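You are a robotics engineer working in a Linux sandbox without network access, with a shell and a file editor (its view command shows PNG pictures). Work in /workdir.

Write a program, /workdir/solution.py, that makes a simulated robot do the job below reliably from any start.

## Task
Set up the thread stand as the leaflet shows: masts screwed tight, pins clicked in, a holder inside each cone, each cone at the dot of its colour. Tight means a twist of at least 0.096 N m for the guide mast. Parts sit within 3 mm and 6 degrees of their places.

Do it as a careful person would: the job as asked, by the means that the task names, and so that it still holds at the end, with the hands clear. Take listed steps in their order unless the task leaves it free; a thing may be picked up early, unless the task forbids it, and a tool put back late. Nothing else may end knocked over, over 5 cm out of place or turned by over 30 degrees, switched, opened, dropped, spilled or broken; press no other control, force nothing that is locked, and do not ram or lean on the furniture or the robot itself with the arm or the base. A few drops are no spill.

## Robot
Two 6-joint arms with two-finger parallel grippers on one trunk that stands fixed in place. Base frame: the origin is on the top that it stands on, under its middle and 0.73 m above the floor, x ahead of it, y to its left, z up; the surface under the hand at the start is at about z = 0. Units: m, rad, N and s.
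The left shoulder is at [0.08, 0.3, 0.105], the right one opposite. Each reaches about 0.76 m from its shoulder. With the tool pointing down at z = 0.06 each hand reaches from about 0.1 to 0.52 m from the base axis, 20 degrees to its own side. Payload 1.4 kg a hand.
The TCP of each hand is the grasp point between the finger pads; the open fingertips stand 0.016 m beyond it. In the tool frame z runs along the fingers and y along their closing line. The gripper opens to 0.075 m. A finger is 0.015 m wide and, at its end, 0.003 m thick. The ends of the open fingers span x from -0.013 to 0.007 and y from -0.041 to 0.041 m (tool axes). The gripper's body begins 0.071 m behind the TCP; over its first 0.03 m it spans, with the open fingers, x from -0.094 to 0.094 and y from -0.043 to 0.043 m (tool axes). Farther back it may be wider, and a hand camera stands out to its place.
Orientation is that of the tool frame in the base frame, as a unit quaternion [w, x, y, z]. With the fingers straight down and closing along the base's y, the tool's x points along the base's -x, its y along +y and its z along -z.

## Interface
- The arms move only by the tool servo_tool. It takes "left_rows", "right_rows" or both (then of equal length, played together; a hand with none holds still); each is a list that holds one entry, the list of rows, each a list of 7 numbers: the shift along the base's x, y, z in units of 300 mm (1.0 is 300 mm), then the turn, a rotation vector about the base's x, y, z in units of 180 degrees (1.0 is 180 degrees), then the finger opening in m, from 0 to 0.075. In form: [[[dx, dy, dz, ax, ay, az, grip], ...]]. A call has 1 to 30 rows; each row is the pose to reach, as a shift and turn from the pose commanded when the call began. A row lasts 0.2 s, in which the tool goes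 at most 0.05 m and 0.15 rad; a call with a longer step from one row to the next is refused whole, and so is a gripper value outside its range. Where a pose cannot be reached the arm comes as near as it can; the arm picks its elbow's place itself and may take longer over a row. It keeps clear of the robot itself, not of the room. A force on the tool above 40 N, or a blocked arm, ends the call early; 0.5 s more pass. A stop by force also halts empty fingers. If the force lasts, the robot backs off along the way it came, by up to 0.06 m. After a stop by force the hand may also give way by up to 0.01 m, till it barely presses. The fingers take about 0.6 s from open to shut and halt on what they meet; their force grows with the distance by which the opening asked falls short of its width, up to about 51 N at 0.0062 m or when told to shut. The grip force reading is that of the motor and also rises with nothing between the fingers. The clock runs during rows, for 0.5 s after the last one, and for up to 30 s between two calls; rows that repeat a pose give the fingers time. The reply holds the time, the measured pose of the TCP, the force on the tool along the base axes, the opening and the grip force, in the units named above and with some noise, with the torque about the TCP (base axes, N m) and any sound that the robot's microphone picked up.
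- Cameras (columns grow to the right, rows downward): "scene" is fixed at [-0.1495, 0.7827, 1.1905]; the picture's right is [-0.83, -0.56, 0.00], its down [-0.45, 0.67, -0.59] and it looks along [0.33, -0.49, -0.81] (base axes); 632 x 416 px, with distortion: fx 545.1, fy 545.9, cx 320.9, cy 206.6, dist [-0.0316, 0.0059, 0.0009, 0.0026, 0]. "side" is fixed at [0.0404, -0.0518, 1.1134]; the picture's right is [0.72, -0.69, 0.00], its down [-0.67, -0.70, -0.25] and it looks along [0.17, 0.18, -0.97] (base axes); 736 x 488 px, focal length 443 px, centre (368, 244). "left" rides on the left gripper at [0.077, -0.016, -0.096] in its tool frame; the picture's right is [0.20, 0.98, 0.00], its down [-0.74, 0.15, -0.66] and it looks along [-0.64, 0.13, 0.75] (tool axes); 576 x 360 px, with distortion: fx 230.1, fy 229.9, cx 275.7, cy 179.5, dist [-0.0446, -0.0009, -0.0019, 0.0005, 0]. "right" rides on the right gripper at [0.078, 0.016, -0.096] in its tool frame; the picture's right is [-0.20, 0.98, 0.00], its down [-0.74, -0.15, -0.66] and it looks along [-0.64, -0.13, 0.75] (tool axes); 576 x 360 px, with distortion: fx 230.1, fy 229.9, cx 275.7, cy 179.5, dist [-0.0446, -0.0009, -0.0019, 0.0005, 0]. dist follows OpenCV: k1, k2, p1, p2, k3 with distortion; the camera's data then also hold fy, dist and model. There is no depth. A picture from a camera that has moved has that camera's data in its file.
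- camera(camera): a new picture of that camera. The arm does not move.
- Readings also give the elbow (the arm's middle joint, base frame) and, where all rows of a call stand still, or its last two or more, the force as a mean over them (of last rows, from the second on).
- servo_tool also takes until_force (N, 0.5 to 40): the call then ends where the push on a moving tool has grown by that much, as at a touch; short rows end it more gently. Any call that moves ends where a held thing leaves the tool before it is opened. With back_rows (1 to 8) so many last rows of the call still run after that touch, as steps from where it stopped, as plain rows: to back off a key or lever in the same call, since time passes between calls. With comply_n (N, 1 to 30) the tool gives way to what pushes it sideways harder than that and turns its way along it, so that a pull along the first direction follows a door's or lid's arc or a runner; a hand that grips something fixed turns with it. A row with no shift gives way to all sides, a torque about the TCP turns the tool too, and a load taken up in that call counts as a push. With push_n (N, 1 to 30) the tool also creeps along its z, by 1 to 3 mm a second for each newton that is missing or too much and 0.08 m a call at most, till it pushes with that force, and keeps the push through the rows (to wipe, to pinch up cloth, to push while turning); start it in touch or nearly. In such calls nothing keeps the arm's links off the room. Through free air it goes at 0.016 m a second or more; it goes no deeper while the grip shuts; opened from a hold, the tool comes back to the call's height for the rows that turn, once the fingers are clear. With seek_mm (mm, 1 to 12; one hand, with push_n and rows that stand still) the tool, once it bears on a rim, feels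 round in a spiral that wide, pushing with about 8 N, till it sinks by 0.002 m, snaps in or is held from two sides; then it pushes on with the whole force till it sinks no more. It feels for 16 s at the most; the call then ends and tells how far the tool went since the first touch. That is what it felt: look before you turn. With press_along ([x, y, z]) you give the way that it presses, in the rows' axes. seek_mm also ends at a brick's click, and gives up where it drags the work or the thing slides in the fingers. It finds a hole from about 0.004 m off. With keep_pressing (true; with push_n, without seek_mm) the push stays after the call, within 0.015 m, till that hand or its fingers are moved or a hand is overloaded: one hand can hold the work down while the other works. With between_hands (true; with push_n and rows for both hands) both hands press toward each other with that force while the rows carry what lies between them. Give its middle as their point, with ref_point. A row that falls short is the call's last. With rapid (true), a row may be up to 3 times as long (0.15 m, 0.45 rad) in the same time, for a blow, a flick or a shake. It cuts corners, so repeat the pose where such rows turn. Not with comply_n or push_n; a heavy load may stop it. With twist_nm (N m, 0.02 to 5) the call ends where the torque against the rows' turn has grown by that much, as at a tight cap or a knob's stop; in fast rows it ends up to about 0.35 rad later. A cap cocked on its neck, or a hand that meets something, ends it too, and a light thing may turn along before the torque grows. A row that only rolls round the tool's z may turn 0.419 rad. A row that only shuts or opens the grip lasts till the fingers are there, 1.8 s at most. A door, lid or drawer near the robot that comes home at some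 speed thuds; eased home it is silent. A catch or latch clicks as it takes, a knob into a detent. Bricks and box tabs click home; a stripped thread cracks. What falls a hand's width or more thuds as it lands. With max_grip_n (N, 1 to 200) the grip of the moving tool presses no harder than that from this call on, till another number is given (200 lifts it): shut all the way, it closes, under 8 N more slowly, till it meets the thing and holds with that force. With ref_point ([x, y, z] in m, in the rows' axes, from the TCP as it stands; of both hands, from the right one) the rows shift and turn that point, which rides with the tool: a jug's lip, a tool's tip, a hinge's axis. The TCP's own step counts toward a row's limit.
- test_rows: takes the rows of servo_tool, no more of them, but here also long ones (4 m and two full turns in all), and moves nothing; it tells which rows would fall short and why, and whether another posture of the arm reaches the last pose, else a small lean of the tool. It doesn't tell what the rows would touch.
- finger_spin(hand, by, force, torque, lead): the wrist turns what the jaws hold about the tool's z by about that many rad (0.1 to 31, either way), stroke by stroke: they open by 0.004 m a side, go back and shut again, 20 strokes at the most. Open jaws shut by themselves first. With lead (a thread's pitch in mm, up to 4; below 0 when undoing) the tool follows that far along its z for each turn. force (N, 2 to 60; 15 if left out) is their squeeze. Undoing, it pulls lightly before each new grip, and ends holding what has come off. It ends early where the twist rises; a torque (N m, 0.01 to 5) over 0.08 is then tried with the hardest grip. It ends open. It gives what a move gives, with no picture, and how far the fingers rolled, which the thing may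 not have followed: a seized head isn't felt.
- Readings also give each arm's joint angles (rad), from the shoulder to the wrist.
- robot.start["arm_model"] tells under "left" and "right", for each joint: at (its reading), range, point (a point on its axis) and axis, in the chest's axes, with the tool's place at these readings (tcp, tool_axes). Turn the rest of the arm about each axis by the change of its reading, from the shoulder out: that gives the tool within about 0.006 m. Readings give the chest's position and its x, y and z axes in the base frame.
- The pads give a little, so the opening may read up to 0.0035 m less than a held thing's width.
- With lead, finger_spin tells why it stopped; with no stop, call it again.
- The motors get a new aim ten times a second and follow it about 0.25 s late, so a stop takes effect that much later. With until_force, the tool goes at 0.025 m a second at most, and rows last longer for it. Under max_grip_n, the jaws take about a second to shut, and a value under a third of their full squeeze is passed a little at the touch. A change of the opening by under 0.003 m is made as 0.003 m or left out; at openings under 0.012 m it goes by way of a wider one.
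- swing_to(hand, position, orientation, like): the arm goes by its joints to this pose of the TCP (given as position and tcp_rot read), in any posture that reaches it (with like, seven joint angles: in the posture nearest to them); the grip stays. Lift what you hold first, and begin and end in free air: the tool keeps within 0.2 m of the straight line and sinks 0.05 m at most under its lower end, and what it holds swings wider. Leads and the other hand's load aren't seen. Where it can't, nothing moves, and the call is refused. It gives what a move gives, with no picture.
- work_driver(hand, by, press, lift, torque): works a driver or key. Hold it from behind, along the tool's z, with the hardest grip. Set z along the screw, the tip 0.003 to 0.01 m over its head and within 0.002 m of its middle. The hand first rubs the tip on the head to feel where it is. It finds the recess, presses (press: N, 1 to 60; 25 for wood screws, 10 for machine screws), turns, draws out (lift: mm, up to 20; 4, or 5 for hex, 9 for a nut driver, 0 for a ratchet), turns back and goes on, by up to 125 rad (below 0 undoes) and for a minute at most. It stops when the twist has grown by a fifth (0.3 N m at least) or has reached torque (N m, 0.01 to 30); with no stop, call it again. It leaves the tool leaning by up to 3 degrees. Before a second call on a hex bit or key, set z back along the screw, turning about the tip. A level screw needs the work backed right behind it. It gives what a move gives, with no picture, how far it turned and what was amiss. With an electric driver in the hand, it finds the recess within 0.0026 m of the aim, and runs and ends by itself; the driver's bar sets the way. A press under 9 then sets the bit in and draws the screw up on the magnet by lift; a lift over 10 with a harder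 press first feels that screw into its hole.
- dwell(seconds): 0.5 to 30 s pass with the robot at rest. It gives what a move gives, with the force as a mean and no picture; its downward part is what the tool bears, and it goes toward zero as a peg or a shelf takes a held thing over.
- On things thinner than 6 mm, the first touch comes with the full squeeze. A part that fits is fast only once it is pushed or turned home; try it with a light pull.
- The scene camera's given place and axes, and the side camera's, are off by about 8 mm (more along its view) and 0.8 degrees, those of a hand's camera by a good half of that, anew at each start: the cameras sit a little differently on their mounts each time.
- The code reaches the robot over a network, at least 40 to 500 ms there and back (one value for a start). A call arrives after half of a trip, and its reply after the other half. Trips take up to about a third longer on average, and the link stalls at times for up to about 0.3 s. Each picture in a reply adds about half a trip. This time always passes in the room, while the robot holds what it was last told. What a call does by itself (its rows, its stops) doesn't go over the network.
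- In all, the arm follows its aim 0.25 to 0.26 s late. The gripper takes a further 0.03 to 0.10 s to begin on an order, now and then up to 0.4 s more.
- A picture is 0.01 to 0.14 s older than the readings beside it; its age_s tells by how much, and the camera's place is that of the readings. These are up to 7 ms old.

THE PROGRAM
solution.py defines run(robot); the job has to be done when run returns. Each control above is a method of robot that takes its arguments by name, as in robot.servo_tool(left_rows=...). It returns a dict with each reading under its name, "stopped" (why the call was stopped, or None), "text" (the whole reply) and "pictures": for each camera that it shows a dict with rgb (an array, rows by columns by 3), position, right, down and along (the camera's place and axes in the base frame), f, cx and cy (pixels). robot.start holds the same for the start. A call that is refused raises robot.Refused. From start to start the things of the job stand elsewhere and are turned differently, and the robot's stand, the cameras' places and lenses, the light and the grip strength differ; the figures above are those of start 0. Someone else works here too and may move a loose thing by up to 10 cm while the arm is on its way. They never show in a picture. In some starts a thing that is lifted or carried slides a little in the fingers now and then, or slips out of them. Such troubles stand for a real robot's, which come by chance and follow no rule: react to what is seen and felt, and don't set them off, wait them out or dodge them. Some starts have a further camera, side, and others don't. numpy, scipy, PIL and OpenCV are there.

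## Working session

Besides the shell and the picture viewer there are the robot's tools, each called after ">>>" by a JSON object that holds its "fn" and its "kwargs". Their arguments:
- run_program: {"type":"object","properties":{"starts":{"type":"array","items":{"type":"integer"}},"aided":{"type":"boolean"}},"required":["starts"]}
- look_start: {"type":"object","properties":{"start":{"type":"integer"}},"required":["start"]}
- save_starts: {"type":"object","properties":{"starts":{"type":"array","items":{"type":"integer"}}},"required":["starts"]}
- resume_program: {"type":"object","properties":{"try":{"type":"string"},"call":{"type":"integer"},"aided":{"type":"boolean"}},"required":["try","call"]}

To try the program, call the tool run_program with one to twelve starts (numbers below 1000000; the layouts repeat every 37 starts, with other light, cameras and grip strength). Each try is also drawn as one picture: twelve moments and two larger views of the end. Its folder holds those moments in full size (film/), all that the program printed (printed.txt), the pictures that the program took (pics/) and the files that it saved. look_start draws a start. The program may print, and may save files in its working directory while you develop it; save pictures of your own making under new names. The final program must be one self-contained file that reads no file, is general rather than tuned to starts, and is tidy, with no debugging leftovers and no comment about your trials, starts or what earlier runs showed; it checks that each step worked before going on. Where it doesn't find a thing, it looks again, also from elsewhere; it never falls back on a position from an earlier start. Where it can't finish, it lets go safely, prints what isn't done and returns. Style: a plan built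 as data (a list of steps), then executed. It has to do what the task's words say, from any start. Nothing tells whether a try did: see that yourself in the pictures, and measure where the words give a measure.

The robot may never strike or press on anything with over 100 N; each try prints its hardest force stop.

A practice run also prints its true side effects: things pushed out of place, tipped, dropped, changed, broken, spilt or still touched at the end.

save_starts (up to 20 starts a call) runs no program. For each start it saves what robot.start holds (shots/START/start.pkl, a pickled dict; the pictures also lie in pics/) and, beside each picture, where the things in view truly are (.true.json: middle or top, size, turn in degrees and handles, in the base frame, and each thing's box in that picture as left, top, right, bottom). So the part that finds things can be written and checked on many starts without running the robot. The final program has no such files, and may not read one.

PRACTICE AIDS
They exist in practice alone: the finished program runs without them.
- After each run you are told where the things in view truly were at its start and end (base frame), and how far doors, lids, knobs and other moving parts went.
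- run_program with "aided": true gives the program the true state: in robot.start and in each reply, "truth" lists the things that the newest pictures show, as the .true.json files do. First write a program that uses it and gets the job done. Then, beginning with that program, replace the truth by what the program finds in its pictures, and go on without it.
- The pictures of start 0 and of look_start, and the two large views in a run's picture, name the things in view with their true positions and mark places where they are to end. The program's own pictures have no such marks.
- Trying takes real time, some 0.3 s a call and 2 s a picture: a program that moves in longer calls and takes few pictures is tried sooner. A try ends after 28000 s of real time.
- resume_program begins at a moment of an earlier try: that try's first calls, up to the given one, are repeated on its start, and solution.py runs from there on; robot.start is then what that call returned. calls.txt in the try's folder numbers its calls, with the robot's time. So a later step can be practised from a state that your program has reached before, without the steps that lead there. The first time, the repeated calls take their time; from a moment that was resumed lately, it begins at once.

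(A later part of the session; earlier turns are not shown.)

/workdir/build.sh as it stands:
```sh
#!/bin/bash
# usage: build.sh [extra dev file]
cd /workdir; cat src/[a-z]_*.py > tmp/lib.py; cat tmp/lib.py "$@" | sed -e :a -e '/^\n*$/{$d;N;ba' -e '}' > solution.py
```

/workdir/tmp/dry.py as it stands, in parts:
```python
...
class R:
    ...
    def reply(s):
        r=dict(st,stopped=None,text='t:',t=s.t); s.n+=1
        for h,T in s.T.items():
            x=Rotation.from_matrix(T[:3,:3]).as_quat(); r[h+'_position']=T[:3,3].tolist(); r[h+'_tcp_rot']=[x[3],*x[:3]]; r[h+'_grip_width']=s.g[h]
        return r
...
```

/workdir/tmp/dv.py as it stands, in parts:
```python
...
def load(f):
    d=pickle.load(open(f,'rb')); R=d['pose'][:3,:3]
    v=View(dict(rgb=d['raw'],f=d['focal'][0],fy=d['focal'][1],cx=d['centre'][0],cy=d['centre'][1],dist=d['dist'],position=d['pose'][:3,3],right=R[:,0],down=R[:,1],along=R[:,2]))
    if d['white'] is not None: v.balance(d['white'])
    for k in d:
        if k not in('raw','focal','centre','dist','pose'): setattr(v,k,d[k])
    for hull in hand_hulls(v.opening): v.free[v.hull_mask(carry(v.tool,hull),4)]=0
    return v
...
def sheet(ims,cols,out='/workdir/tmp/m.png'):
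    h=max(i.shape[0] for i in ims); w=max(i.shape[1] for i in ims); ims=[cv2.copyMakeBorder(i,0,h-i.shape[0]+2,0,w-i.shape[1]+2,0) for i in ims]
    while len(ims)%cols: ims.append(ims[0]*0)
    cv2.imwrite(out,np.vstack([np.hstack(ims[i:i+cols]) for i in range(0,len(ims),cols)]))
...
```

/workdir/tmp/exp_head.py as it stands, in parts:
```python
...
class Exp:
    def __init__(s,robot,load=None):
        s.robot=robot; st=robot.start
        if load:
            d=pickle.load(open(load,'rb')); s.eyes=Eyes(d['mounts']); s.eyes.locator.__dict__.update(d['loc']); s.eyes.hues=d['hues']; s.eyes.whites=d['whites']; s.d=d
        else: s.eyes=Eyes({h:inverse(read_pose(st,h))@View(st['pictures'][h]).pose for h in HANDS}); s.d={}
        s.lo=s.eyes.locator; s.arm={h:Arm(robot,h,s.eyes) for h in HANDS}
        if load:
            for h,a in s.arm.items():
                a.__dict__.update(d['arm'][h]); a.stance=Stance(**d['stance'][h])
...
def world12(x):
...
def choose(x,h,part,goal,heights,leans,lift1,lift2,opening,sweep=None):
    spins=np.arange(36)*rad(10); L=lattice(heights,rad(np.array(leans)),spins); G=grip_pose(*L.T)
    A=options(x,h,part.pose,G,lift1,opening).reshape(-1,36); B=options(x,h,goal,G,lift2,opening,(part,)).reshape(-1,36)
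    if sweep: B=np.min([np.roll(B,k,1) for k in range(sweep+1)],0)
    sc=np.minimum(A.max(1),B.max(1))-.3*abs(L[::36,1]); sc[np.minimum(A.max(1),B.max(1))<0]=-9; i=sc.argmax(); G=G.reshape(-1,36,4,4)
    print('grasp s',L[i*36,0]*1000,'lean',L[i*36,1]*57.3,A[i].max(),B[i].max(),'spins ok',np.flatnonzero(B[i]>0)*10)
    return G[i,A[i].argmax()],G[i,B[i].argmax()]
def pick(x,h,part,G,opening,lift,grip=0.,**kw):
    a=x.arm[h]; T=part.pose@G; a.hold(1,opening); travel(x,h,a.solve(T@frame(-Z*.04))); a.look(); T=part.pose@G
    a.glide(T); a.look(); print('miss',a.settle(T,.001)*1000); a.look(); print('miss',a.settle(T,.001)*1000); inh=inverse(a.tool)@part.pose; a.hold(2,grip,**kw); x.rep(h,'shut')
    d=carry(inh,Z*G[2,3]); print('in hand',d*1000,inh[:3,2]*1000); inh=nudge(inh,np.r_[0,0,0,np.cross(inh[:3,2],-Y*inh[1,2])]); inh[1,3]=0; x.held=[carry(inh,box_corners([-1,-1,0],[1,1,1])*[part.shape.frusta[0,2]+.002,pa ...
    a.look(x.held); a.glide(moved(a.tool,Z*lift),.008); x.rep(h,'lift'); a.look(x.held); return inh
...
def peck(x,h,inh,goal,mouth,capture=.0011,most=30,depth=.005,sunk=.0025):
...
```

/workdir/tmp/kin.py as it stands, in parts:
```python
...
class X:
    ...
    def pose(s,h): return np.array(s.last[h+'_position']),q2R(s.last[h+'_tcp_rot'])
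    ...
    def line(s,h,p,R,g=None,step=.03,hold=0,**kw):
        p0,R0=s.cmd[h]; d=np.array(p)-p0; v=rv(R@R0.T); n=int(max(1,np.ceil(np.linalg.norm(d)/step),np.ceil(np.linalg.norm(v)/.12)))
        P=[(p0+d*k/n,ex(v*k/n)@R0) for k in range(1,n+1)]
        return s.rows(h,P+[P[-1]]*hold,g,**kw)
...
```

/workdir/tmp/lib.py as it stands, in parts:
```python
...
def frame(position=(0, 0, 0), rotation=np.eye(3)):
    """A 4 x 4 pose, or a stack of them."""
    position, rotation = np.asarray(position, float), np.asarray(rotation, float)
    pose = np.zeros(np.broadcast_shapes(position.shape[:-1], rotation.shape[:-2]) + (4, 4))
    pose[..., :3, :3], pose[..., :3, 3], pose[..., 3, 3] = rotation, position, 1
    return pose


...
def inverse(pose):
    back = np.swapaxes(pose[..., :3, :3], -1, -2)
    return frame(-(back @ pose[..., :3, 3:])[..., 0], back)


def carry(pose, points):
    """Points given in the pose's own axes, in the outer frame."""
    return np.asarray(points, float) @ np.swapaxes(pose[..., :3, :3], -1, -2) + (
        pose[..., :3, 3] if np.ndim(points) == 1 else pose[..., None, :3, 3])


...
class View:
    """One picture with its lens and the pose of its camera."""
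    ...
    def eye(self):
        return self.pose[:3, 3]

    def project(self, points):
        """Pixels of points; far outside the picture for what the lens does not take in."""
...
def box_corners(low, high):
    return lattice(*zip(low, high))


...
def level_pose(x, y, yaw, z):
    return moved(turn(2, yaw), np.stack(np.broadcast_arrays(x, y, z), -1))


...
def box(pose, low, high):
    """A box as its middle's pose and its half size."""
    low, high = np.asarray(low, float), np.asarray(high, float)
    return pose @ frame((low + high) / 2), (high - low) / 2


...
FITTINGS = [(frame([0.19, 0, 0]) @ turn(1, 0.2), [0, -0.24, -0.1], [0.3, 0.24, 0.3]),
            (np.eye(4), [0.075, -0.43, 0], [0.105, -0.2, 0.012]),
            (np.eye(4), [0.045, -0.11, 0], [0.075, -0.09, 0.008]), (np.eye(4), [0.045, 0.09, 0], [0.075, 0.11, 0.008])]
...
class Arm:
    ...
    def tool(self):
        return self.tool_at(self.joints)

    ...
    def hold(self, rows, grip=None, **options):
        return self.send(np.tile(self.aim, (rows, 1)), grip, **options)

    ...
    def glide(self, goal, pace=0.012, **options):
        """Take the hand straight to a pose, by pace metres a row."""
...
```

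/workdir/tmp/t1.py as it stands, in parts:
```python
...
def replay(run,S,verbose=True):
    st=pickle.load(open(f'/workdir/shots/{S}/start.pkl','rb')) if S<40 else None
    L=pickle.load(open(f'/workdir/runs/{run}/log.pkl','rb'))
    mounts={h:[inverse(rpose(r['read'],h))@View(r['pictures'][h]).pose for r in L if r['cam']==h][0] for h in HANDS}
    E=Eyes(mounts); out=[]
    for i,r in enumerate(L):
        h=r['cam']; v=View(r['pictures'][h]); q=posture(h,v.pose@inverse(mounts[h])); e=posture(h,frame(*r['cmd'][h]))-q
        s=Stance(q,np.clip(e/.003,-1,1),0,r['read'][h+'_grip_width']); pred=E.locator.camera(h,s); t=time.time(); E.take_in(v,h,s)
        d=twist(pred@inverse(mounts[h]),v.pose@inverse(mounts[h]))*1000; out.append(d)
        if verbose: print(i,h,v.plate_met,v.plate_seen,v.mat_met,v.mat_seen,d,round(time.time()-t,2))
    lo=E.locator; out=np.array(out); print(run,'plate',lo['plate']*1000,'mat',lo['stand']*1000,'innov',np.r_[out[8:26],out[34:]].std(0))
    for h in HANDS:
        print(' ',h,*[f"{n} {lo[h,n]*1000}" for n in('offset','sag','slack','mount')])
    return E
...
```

>>> {"fn": "resume_program", "kwargs": {"try": "022_start12", "call": 184}}

```text
start 12: the program ran to its end; ended at 349 s after 91 calls; force stops 0; side effects: none; picture: runs/023_start12/film.png
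truly, at the start (base frame, m): thread stand base middle [0.29, 0.04, 0.025], turned -90.0 degrees; cone holder middle [0.117, -0.201, 0.014], turned -143.0 degrees; thread cone middle [0.396, 0.262, 0.052], turned -15.0 degrees; cone holder middle [0.226, -0.25, 0.023], turned -1.0 degrees; thread cone middle [0.291, 0.422, 0.052], turned 86.0 degrees; cone holder middle [0.133, -0.389, 0.014], turned 141.0 degrees; thread cone middle [0.269, 0.325, 0.052], turned -27.0 degrees; cone holder middle [0.322, -0.217, 0.023], turned -171.0 degrees; thread cone middle [0.417, 0.428, 0.052], turned -114.0 degrees; cone holder middle [0.308, -0.31, 0.023], turned -3.0 degrees; thread cone middle [0.35, 0.355, 0.052], turned -90.0 degrees; thread guide bar middle [0.41, 0.04, 0.021], turned -90.0 degrees; spool pin middle [0.44, -0.185, 0.043], turned -90.0 degrees; spool pin middle [0.44, -0.23, 0.043], turned -90.0 degrees; spool pin middle [0.44, -0.275, 0.043], turned -90.0 degrees; spool pin middle [0.44, -0.32, 0.043], turned -90.0 degrees
truly, at the end (base frame, m): thread stand base middle [0.29, 0.04, 0.025], turned -90.0 degrees; cone holder middle [0.117, -0.201, 0.014], turned -143.0 degrees; thread cone middle [0.276, 0.041, 0.07], turned -92.0 degrees; cone holder middle [0.226, -0.25, 0.023], turned -1.0 degrees; thread cone middle [0.291, 0.422, 0.052], turned 86.0 degrees; cone holder middle [0.133, -0.389, 0.014], turned 141.0 degrees; thread cone middle [0.269, 0.325, 0.052], turned -27.0 degrees; cone holder middle [0.278, 0.04, 0.041], turned -125.0 degrees; thread cone middle [0.417, 0.428, 0.052], turned -114.0 degrees; cone holder middle [0.277, -0.029, 0.041], turned 36.0 degrees; thread cone middle [0.35, 0.355, 0.052], turned -90.0 degrees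; thread guide bar middle [0.41, 0.04, 0.021], turned -90.0 degrees; spool pin middle [0.278, 0.04, 0.049], turned -61.0 degrees; spool pin middle [0.278, -0.028, 0.049], turned -51.0 degrees; spool pin middle [0.277, -0.096, 0.049], turned 94.0 degrees; spool pin middle [0.44, -0.32, 0.043], turned -90.0 degrees
3.7, 3.0, 0.1] M [-0.05, 0.04, -0.03] g 0.0234 18.8 None []
in hand [-3.4  0.2 -0.3] [-178.8    2.6 -983.9]
lift t 250.5 p [ 322.1 -220.8   59. ] F [-0.4, -0.1, -2.6] M [0.0, -0.08, -0.02] g 0.0234 18.5 None []
 hover [-0.5  0.3 60.8]
 peck 0 [0. 0.] [ 1.5 -2.  46.2] [0.1 0.5] 2.4 []
0.03 [-0.5 -1.3 27.1] [0.3 0.4] [3.7, 5.0, 0.4] None []
0.012 [-0.  -1.2 12.2] [-0.1 -0. ] [-0.5, 0.2, 1.8] None []
0.006 [-0.6 -0.4  6.2] [0.1 0.3] [0.6, -0.2, 1.9] None []
0.002 [-0.4 -0.3  2.7] [0.1 0.1] [1.5, -0.1, 2.7] None []
-0.002 [-0.3 -0.2  0.8] [-0.1  0.2] [2.6, 2.8, 6.8] None []
-0.005 [ 0.1 -0.6  0.6] [0.2 0. ] [-0.7, 0.7, 5.2] None []
plate [289.4  36.   18.6]
grasp s 17.0 lean 5.000368306963754 0.29345864683389666 0.2868939627435394 spins ok [  0  10  20  30  40  70  80  90 100 110 140 150 160 320 330 340 350]
miss 0.9213858917364439
miss 0.8910169539929713
shut t 283.1 p [ 312.3 -313.1   27.3] F [3.0, -1.6, 4.9] M [0.09, 0.07, 0.05] g 0.0242 19.3 None []
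in hand [-3.1  0.1 -1.8] [ -79.8   -1.5 -996.8]
lift t 285.1 p [ 309.7 -312.7   56.4] F [-0.6, 0.0, -2.6] M [-0.04, -0.09, 0.02] g 0.0242 19.6 None []
 hover [-1.  -0.5 57.1]
 peck 0 [0. 0.] [ 0.3  0.4 50.3] [-0.1  0. ] 2.4 []
0.03 [ 0.2 -0.6 30.5] [-0.  -0.1] [-0.6, 2.1, 2.8] None []
0.012 [-0.2  0.2 12.2] [-0.2 -0.3] [1.2, -0.2, 1.6] None []
0.006 [-0.1  0.5  8.3] [-0.2 -0.4] [1.0, -0.8, 2.3] None []
0.002 [0.  0.4 3.5] [-0.2 -0.3] [-0.2, -0.3, 2.7] None []
-0.002 [0.1 0.3 0. ] [-0.3 -0.4] [0.9, 1.3, 2.2] None []
-0.005 [-0.1  0.4 -0.9] [-0.4 -0.3] [-0.5, -1.1, 4.9] None []
plate [289.3  36.1  18.4]
grasp s 60.0 lean 15.00110492089126 0.33 0.33 spins ok [  0  10  20  30 230 240 250 260 270 280 290 300 310 320 330 340 350]
miss 0.4781490044141606
miss 0.975737033246258
shut t 324.0 p [387.2 260.1  70.2] F [5.7, -0.6, 0.0] M [-0.03, 0.01, -0.06] g 0.0382 18.1 None []
in hand [-4.2 -0.1 -0.9] [-254.8   -0.7 -967. ]
lift t 326.4 p [384.  261.1  94.5] F [0.9, -0.9, -3.7] M [-0.08, -0.06, -0.05] g 0.0348 18.1 None []
 hover [-0.3  0.3 60.1]
 peck 0 [0. 0.] [ 1.3  0.  46.6] [-0.1 -0.2] 3.7 []
0.03 [-0.9  0.  26.5] [ 0.4 -0.4] [4.2, -4.6, 1.4] None []
0.012 [-0.6 -0.2 16. ] [-0.1  0.1] [3.6, -3.2, 5.1] None []
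0.006 [-0.4 -1.  16.1] [-0.3  0.6] [1.5, -1.6, 11.7] None []
0.002 [-0.2 -1.2 15.8] [-0.5  0.9] [0.1, -1.8, 12.8] None []
-0.002 [-0.2 -1.4 15.5] [-0.8  1.2] [-1.0, -1.6, 14.4] None []
-0.005 [ 0.  -1.8 15.3] [-1.   1.7] [-1.8, -0.6, 15.5] None []
plate [289.4  35.8  19.3]
saved /workdir/tmp/s_cone.pkl t 348.5
```

```bash
cd /workdir
cat > tmp/e13.py <<'EOF'
def run(robot):
    x=Exp(robot,'/workdir/tmp/s_cal2.pkl'); world12(x); h='left'; a=x.arm[h]; op=.062
    for m,g in ((x.cones[0],20),(x.cones[1],20),(x.cones[4],35),(x.cones[3],200)):
        G1,G2=choose(x,h,m,m.pose,[.06],range(-40,41,5),.06,.06,op)
        inh=pick(x,h,m,G1,op,.005,max_grip_n=g); out=[]
        for k in range(8):
            a.glide(m.pose@frame(Z*(.02+.04*(k%2)))@inverse(inh),.02); out.append(a.stance.opening*1000)
        print(g,np.array(out),a.reply[h+'_grasp_force'],(a.aim-a.stance.q)*1000)
        a.glide(m.pose@frame(Z*(out[0]-out[-1])*.005)@inverse(inh),.006); a.hold(2,op); a.glide(a.tool@frame(-Z*.05))
EOF
./build.sh tmp/exp_head.py tmp/e13.py; python3 tmp/dry.py /workdir/tmp/s_cal2.pkl | cut -c1-150 | grep  "^grasp\|Error\|Trouble"
```

```text
grasp s 60.0 lean 10.000736613927508 0.33 0.33 spins ok [  0  10  20  30  40  50  60  70  80  90 100 240 250 260 270 280 290 300 310 320 330 340 350]
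grasp s 60.0 lean 5.000368306963754 0.33 0.33 spins ok [  0  10  20  30  40  50  60  70  80  90 100 110 120 130 140 270 280 290 300 310 320 330 340 35
grasp s 60.0 lean 5.000368306963754 0.33 0.33 spins ok [  0  10  20  30  40  50  60  70  80  90 100 110 120 130 260 270 280 290 300 310 320 330 340 35
grasp s 60.0 lean 10.000736613927508 0.33 0.33 spins ok [  0  10  20  30  40  50  60  70  80  90 100 110 120 280 290 300 310 320 330 340 350]
```

>>> {"fn": "resume_program", "kwargs": {"try": "015_start12", "call": 32}}

```text
start 12: the program ran to its end; ended at 163 s after 93 calls; force stops 0; side effects: none; picture: runs/024_start12/film.png
truly, at the start (base frame, m): thread stand base middle [0.29, 0.04, 0.025], turned -90.0 degrees; cone holder middle [0.117, -0.201, 0.014], turned -143.0 degrees; thread cone middle [0.396, 0.262, 0.052], turned -15.0 degrees; cone holder middle [0.226, -0.25, 0.023], turned -1.0 degrees; thread cone middle [0.291, 0.422, 0.052], turned 86.0 degrees; cone holder middle [0.133, -0.389, 0.014], turned 141.0 degrees; thread cone middle [0.269, 0.325, 0.052], turned -27.0 degrees; cone holder middle [0.322, -0.217, 0.023], turned -171.0 degrees; thread cone middle [0.417, 0.428, 0.052], turned -114.0 degrees; cone holder middle [0.308, -0.31, 0.023], turned -3.0 degrees; thread cone middle [0.35, 0.355, 0.052], turned -90.0 degrees; thread guide bar middle [0.41, 0.04, 0.021], turned -90.0 degrees; spool pin middle [0.44, -0.185, 0.043], turned -90.0 degrees; spool pin middle [0.44, -0.23, 0.043], turned -90.0 degrees; spool pin middle [0.44, -0.275, 0.043], turned -90.0 degrees; spool pin middle [0.44, -0.32, 0.043], turned -90.0 degrees
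truly, at the end (base frame, m): thread stand base middle [0.29, 0.04, 0.025], turned -90.0 degrees; cone holder middle [0.117, -0.201, 0.014], turned -143.0 degrees; thread cone middle [0.396, 0.26, 0.052], turned -15.0 degrees; cone holder middle [0.226, -0.25, 0.023], turned -1.0 degrees; thread cone middle [0.289, 0.42, 0.052], turned 86.0 degrees; cone holder middle [0.133, -0.389, 0.014], turned 141.0 degrees; thread cone middle [0.269, 0.325, 0.052], turned -27.0 degrees; cone holder middle [0.322, -0.217, 0.023], turned -171.0 degrees; thread cone middle [0.416, 0.427, 0.052], turned -113.0 degrees; cone holder middle [0.308, -0.31, 0.023], turned -3.0 degrees; thread cone middle [0.35, 0.356, 0.052], turned -91.0 degrees; thread guide bar middle [0.41, 0.04, 0.021], turned -90.0 degrees; spool pin middle [0.44, -0.185, 0.043], turned -90.0 degrees; spool pin middle [0.44, -0.23, 0.043], turned -90.0 degrees; spool pin middle [0.44, -0.275, 0.043], turned -90.0 degrees; spool pin middle [0.44, -0.32, 0.043], turned -90.0 degrees
mat shift [0.1 0.2 0. ]
grasp s 60.0 lean 10.000736613927508 0.33 0.33 spins ok [  0  10  20  30  40  50  60  70  80  90 100 240 250 260 270 280 290 300 310 320 330 340 350]
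miss 0.8362738433676857
miss 0.6245157562441208
shut t 62.0 p [389.8 261.   72. ] F [0.1, -1.4, 3.2] M [-0.05, 0.07, 0.01] g 0.0377 16.6 None []
in hand [-3.6 -0.1  0.9] [-175.5   -0.9 -984.5]
lift t 63.3 p [388.2 261.1  72. ] F [0.4, -1.1, -2.6] M [-0.06, -0.05, 0.01] g 0.0377 16.8 None []
20 [37.7 37.7 37.7 37.7 37.7 37.7 37.7 37.7] 17.0 [ -7.1 -21.   -7.3  24.   -8.1  -8.2]
grasp s 60.0 lean 5.000368306963754 0.33 0.33 spins ok [  0  10  20  30  40  50  60  70  80  90 100 110 120 130 140 270 280 290 300 310 320 330 340 350]
miss 0.8278737319861464
miss 0.8918001730517886
shut t 88.3 p [281.8 418.   71.3] F [0.1, 1.6, 3.8] M [-0.03, 0.09, -0.01] g 0.0377 17.2 None []
in hand [-3.3 -0.7 -0.2] [ -78.4   -0.8 -996.9]
lift t 89.6 p [279.8 416.9  74.8] F [-0.4, 0.4, -4.0] M [0.05, -0.01, -0.02] g 0.0377 17.4 None []
20 [37.7 37.7 37.7 37.7 37.7 37.7 37.7 37.7] 16.6 [-10.4  -6.4 -17.4  20.8 -11.5  11.6]
grasp s 60.0 lean 5.000368306963754 0.32599428128524494 0.32599428128524494 spins ok [  0  10  20  30  40  50  60  70  80  90 100 110 120 130 260 270 280 290 300 310 320 330 340 350]
miss 0.641843394032454
miss 0.815027869604045
shut t 116.2 p [339.9 350.9  71.9] F [5.9, 2.0, 1.6] M [-0.08, 0.05, -0.03] g 0.0372 34.9 None []
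in hand [-3.4  0.3 -1. ] [ -95.     2.4 -995.5]
lift t 117.4 p [337.3 350.3  74.4] F [-0.6, 0.9, -2.8] M [-0.03, -0.01, -0.03] g 0.0372 34.1 None []
35 [37.2 37.2 37.2 37.2 37.2 37.2 37.2 37.2] 33.9 [ -4.7   9.5 -23.7  26.6   8.8   7.6]
grasp s 60.0 lean 10.000736613927508 0.33 0.33 spins ok [  0  10  20  30  40  50  60  70  80  90 100 110 120 280 290 300 310 320 330 340 350]
miss 0.7603945059158179
miss 0.6443178787114024
shut t 145.9 p [405.7 426.1  72.7] F [3.9, 2.7, -0.7] M [-0.05, 0.0, -0.04] g 0.0372 50.8 None []
in hand [-3.5 -0.2  0.6] [-184.2    6.  -982.9]
lift t 147.1 p [403.6 425.3  76.4] F [-1.1, 0.3, -2.5] M [-0.01, -0.06, -0.04] g 0.0372 51.5 None []
200 [37.2 37.2 37.2 37.2 37.2 37.2 37.2 37.2] 51.1 [  6.2 -15.9 -18.   21.9 -10.5  -9.3]
```

```bash
cd /workdir/tmp
cat > t7.py <<'EOF'
from dv import *
import json
ims=[]
for S in (3,5,8,14,20,22,27,30,35):
    st=pickle.load(open(f'/workdir/shots/{S}/start.pkl','rb')); v=View(st['pictures']['scene']); im=v.raw[...,::-1].astype(np.uint8).copy()
    th={}
    for f in glob.glob(f'/workdir/shots/{S}/pics/*.true.json'):
        for t in json.load(open(f))['things']: th[t['name']]=t
    b=th.get('thread guide bar'); M=level_pose(b['centre'][0]-.06,b['centre'][1],0,.009)
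    for p,h in [box(M@p,l,h) for p,l,h in FITTINGS[:1]]+[box(np.eye(4),[-.05,-.62,0],[.62,.62,0])]:
        C=carry(p,box_corners(-h,h)); U=(v.project(C)+.5).astype(int)
        for i in range(8):
            for k in (1,2,4):
                if i&k==0: cv2.line(im,tuple(U[i].tolist()),tuple(U[i|k].tolist()),(0,0,255),1)
    cv2.putText(im,str(S),(5,25),0,.8,(255,0,0),2); ims.append(cv2.resize(im,None,fx=.8,fy=.8,interpolation=cv2.INTER_AREA))
sheet(ims,3)
EOF
python3 t7.py
```

```text
(no output)
```

View /workdir/tmp/m.png

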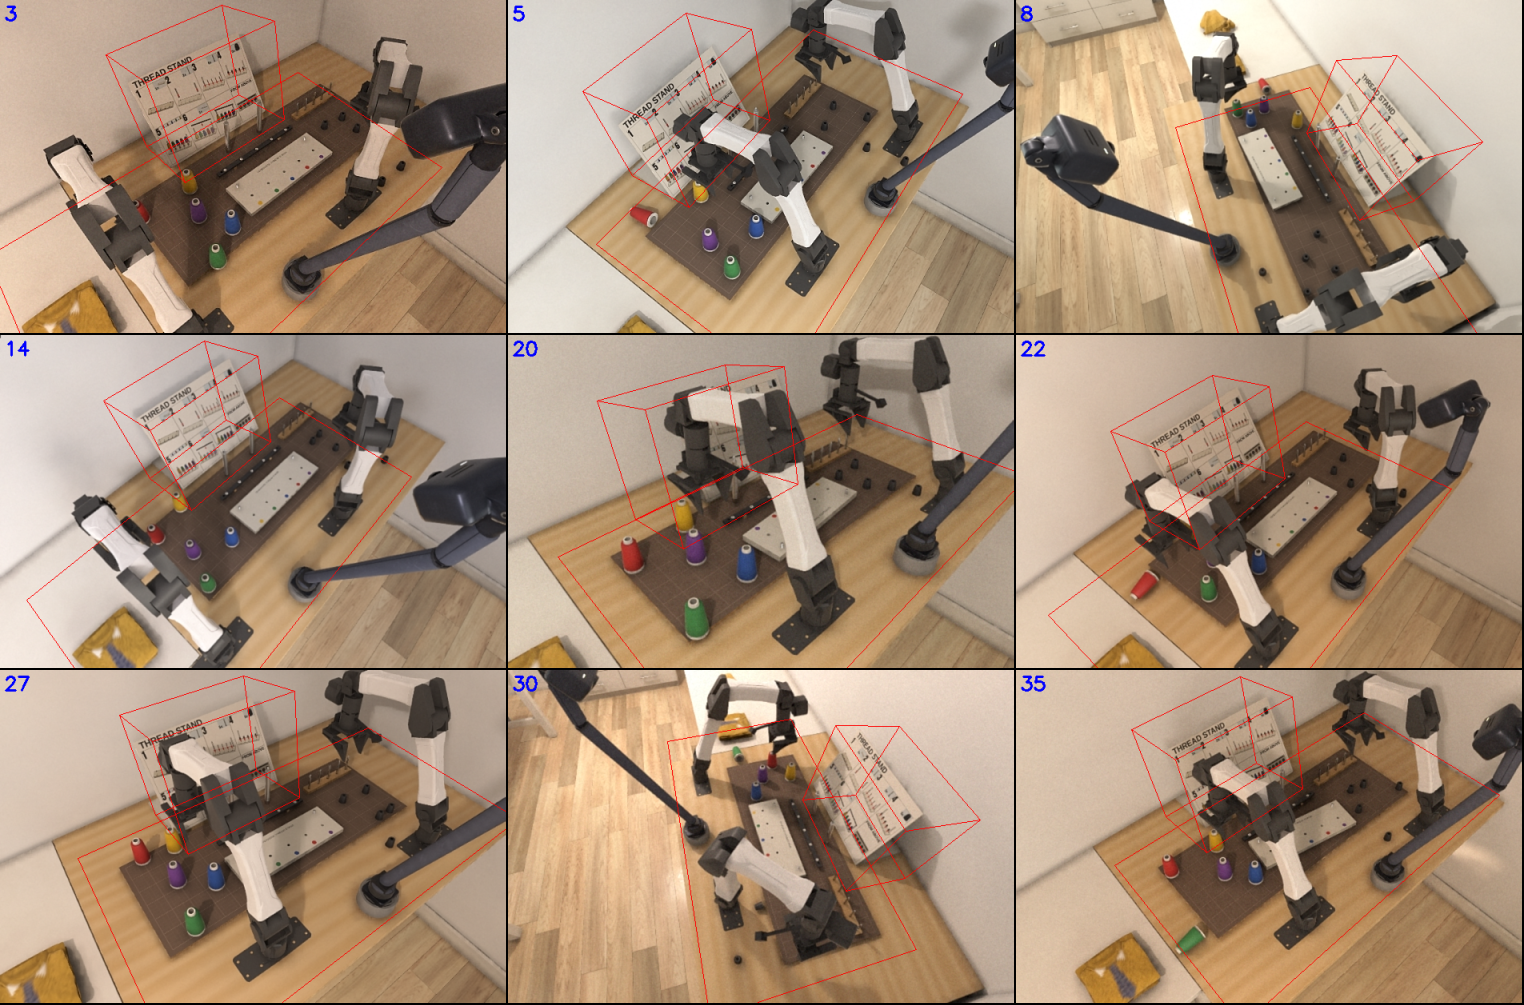

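```bash
cd /workdir && cat build.sh && wc -l src/*.py tmp/*.py
```

```text
#!/bin/bash
# usage: build.sh [extra dev file]
cd /workdir; cat src/[a-z]_*.py > tmp/lib.py; cat tmp/lib.py "$@" | sed -e :a -e '/^\n*$/{$d;N;ba' -e '}' > solution.py
   112 src/a_head.py
    82 src/b_kin.py
   113 src/c_view.py
   438 src/d_model.py
    40 src/e_parts.py
   194 src/f_plan.py
   168 src/g_arm.py
    20 tmp/a1.py
    16 tmp/a2.py
     4 tmp/a3.py
    32 tmp/cal0.py
    63 tmp/cal1.py
    16 tmp/cal2.py
    33 tmp/cal3.py
    42 tmp/cal4.py
    27 tmp/dry.py
    24 tmp/dv.py
    14 tmp/e1.py
    14 tmp/e10.py
    15 tmp/e11.py
    15 tmp/e12.py
     9 tmp/e13.py
    17 tmp/e2.py
     9 tmp/e3.py
    18 tmp/e4.py
    16 tmp/e5.py
    13 tmp/e6.py
    10 tmp/e7.py
    11 tmp/e8.py
    13 tmp/e9.py
   132 tmp/exp_head.py
    24 tmp/fr.py
    33 tmp/g1.py
    19 tmp/g2.py
    16 tmp/g3.py
    52 tmp/g4.py
    72 tmp/kin.py
  1147 tmp/lib.py
    12 tmp/mont.py
     6 tmp/o1.py
    22 tmp/ortho.py
    20 tmp/t1.py
    19 tmp/t2.py
    32 tmp/t3.py
    17 tmp/t4.py
    39 tmp/t5.py
     9 tmp/t6.py
    16 tmp/t7.py
    10 tmp/t8.py
    16 tmp/t9.py
    10 tmp/view.py
  3321 total
```

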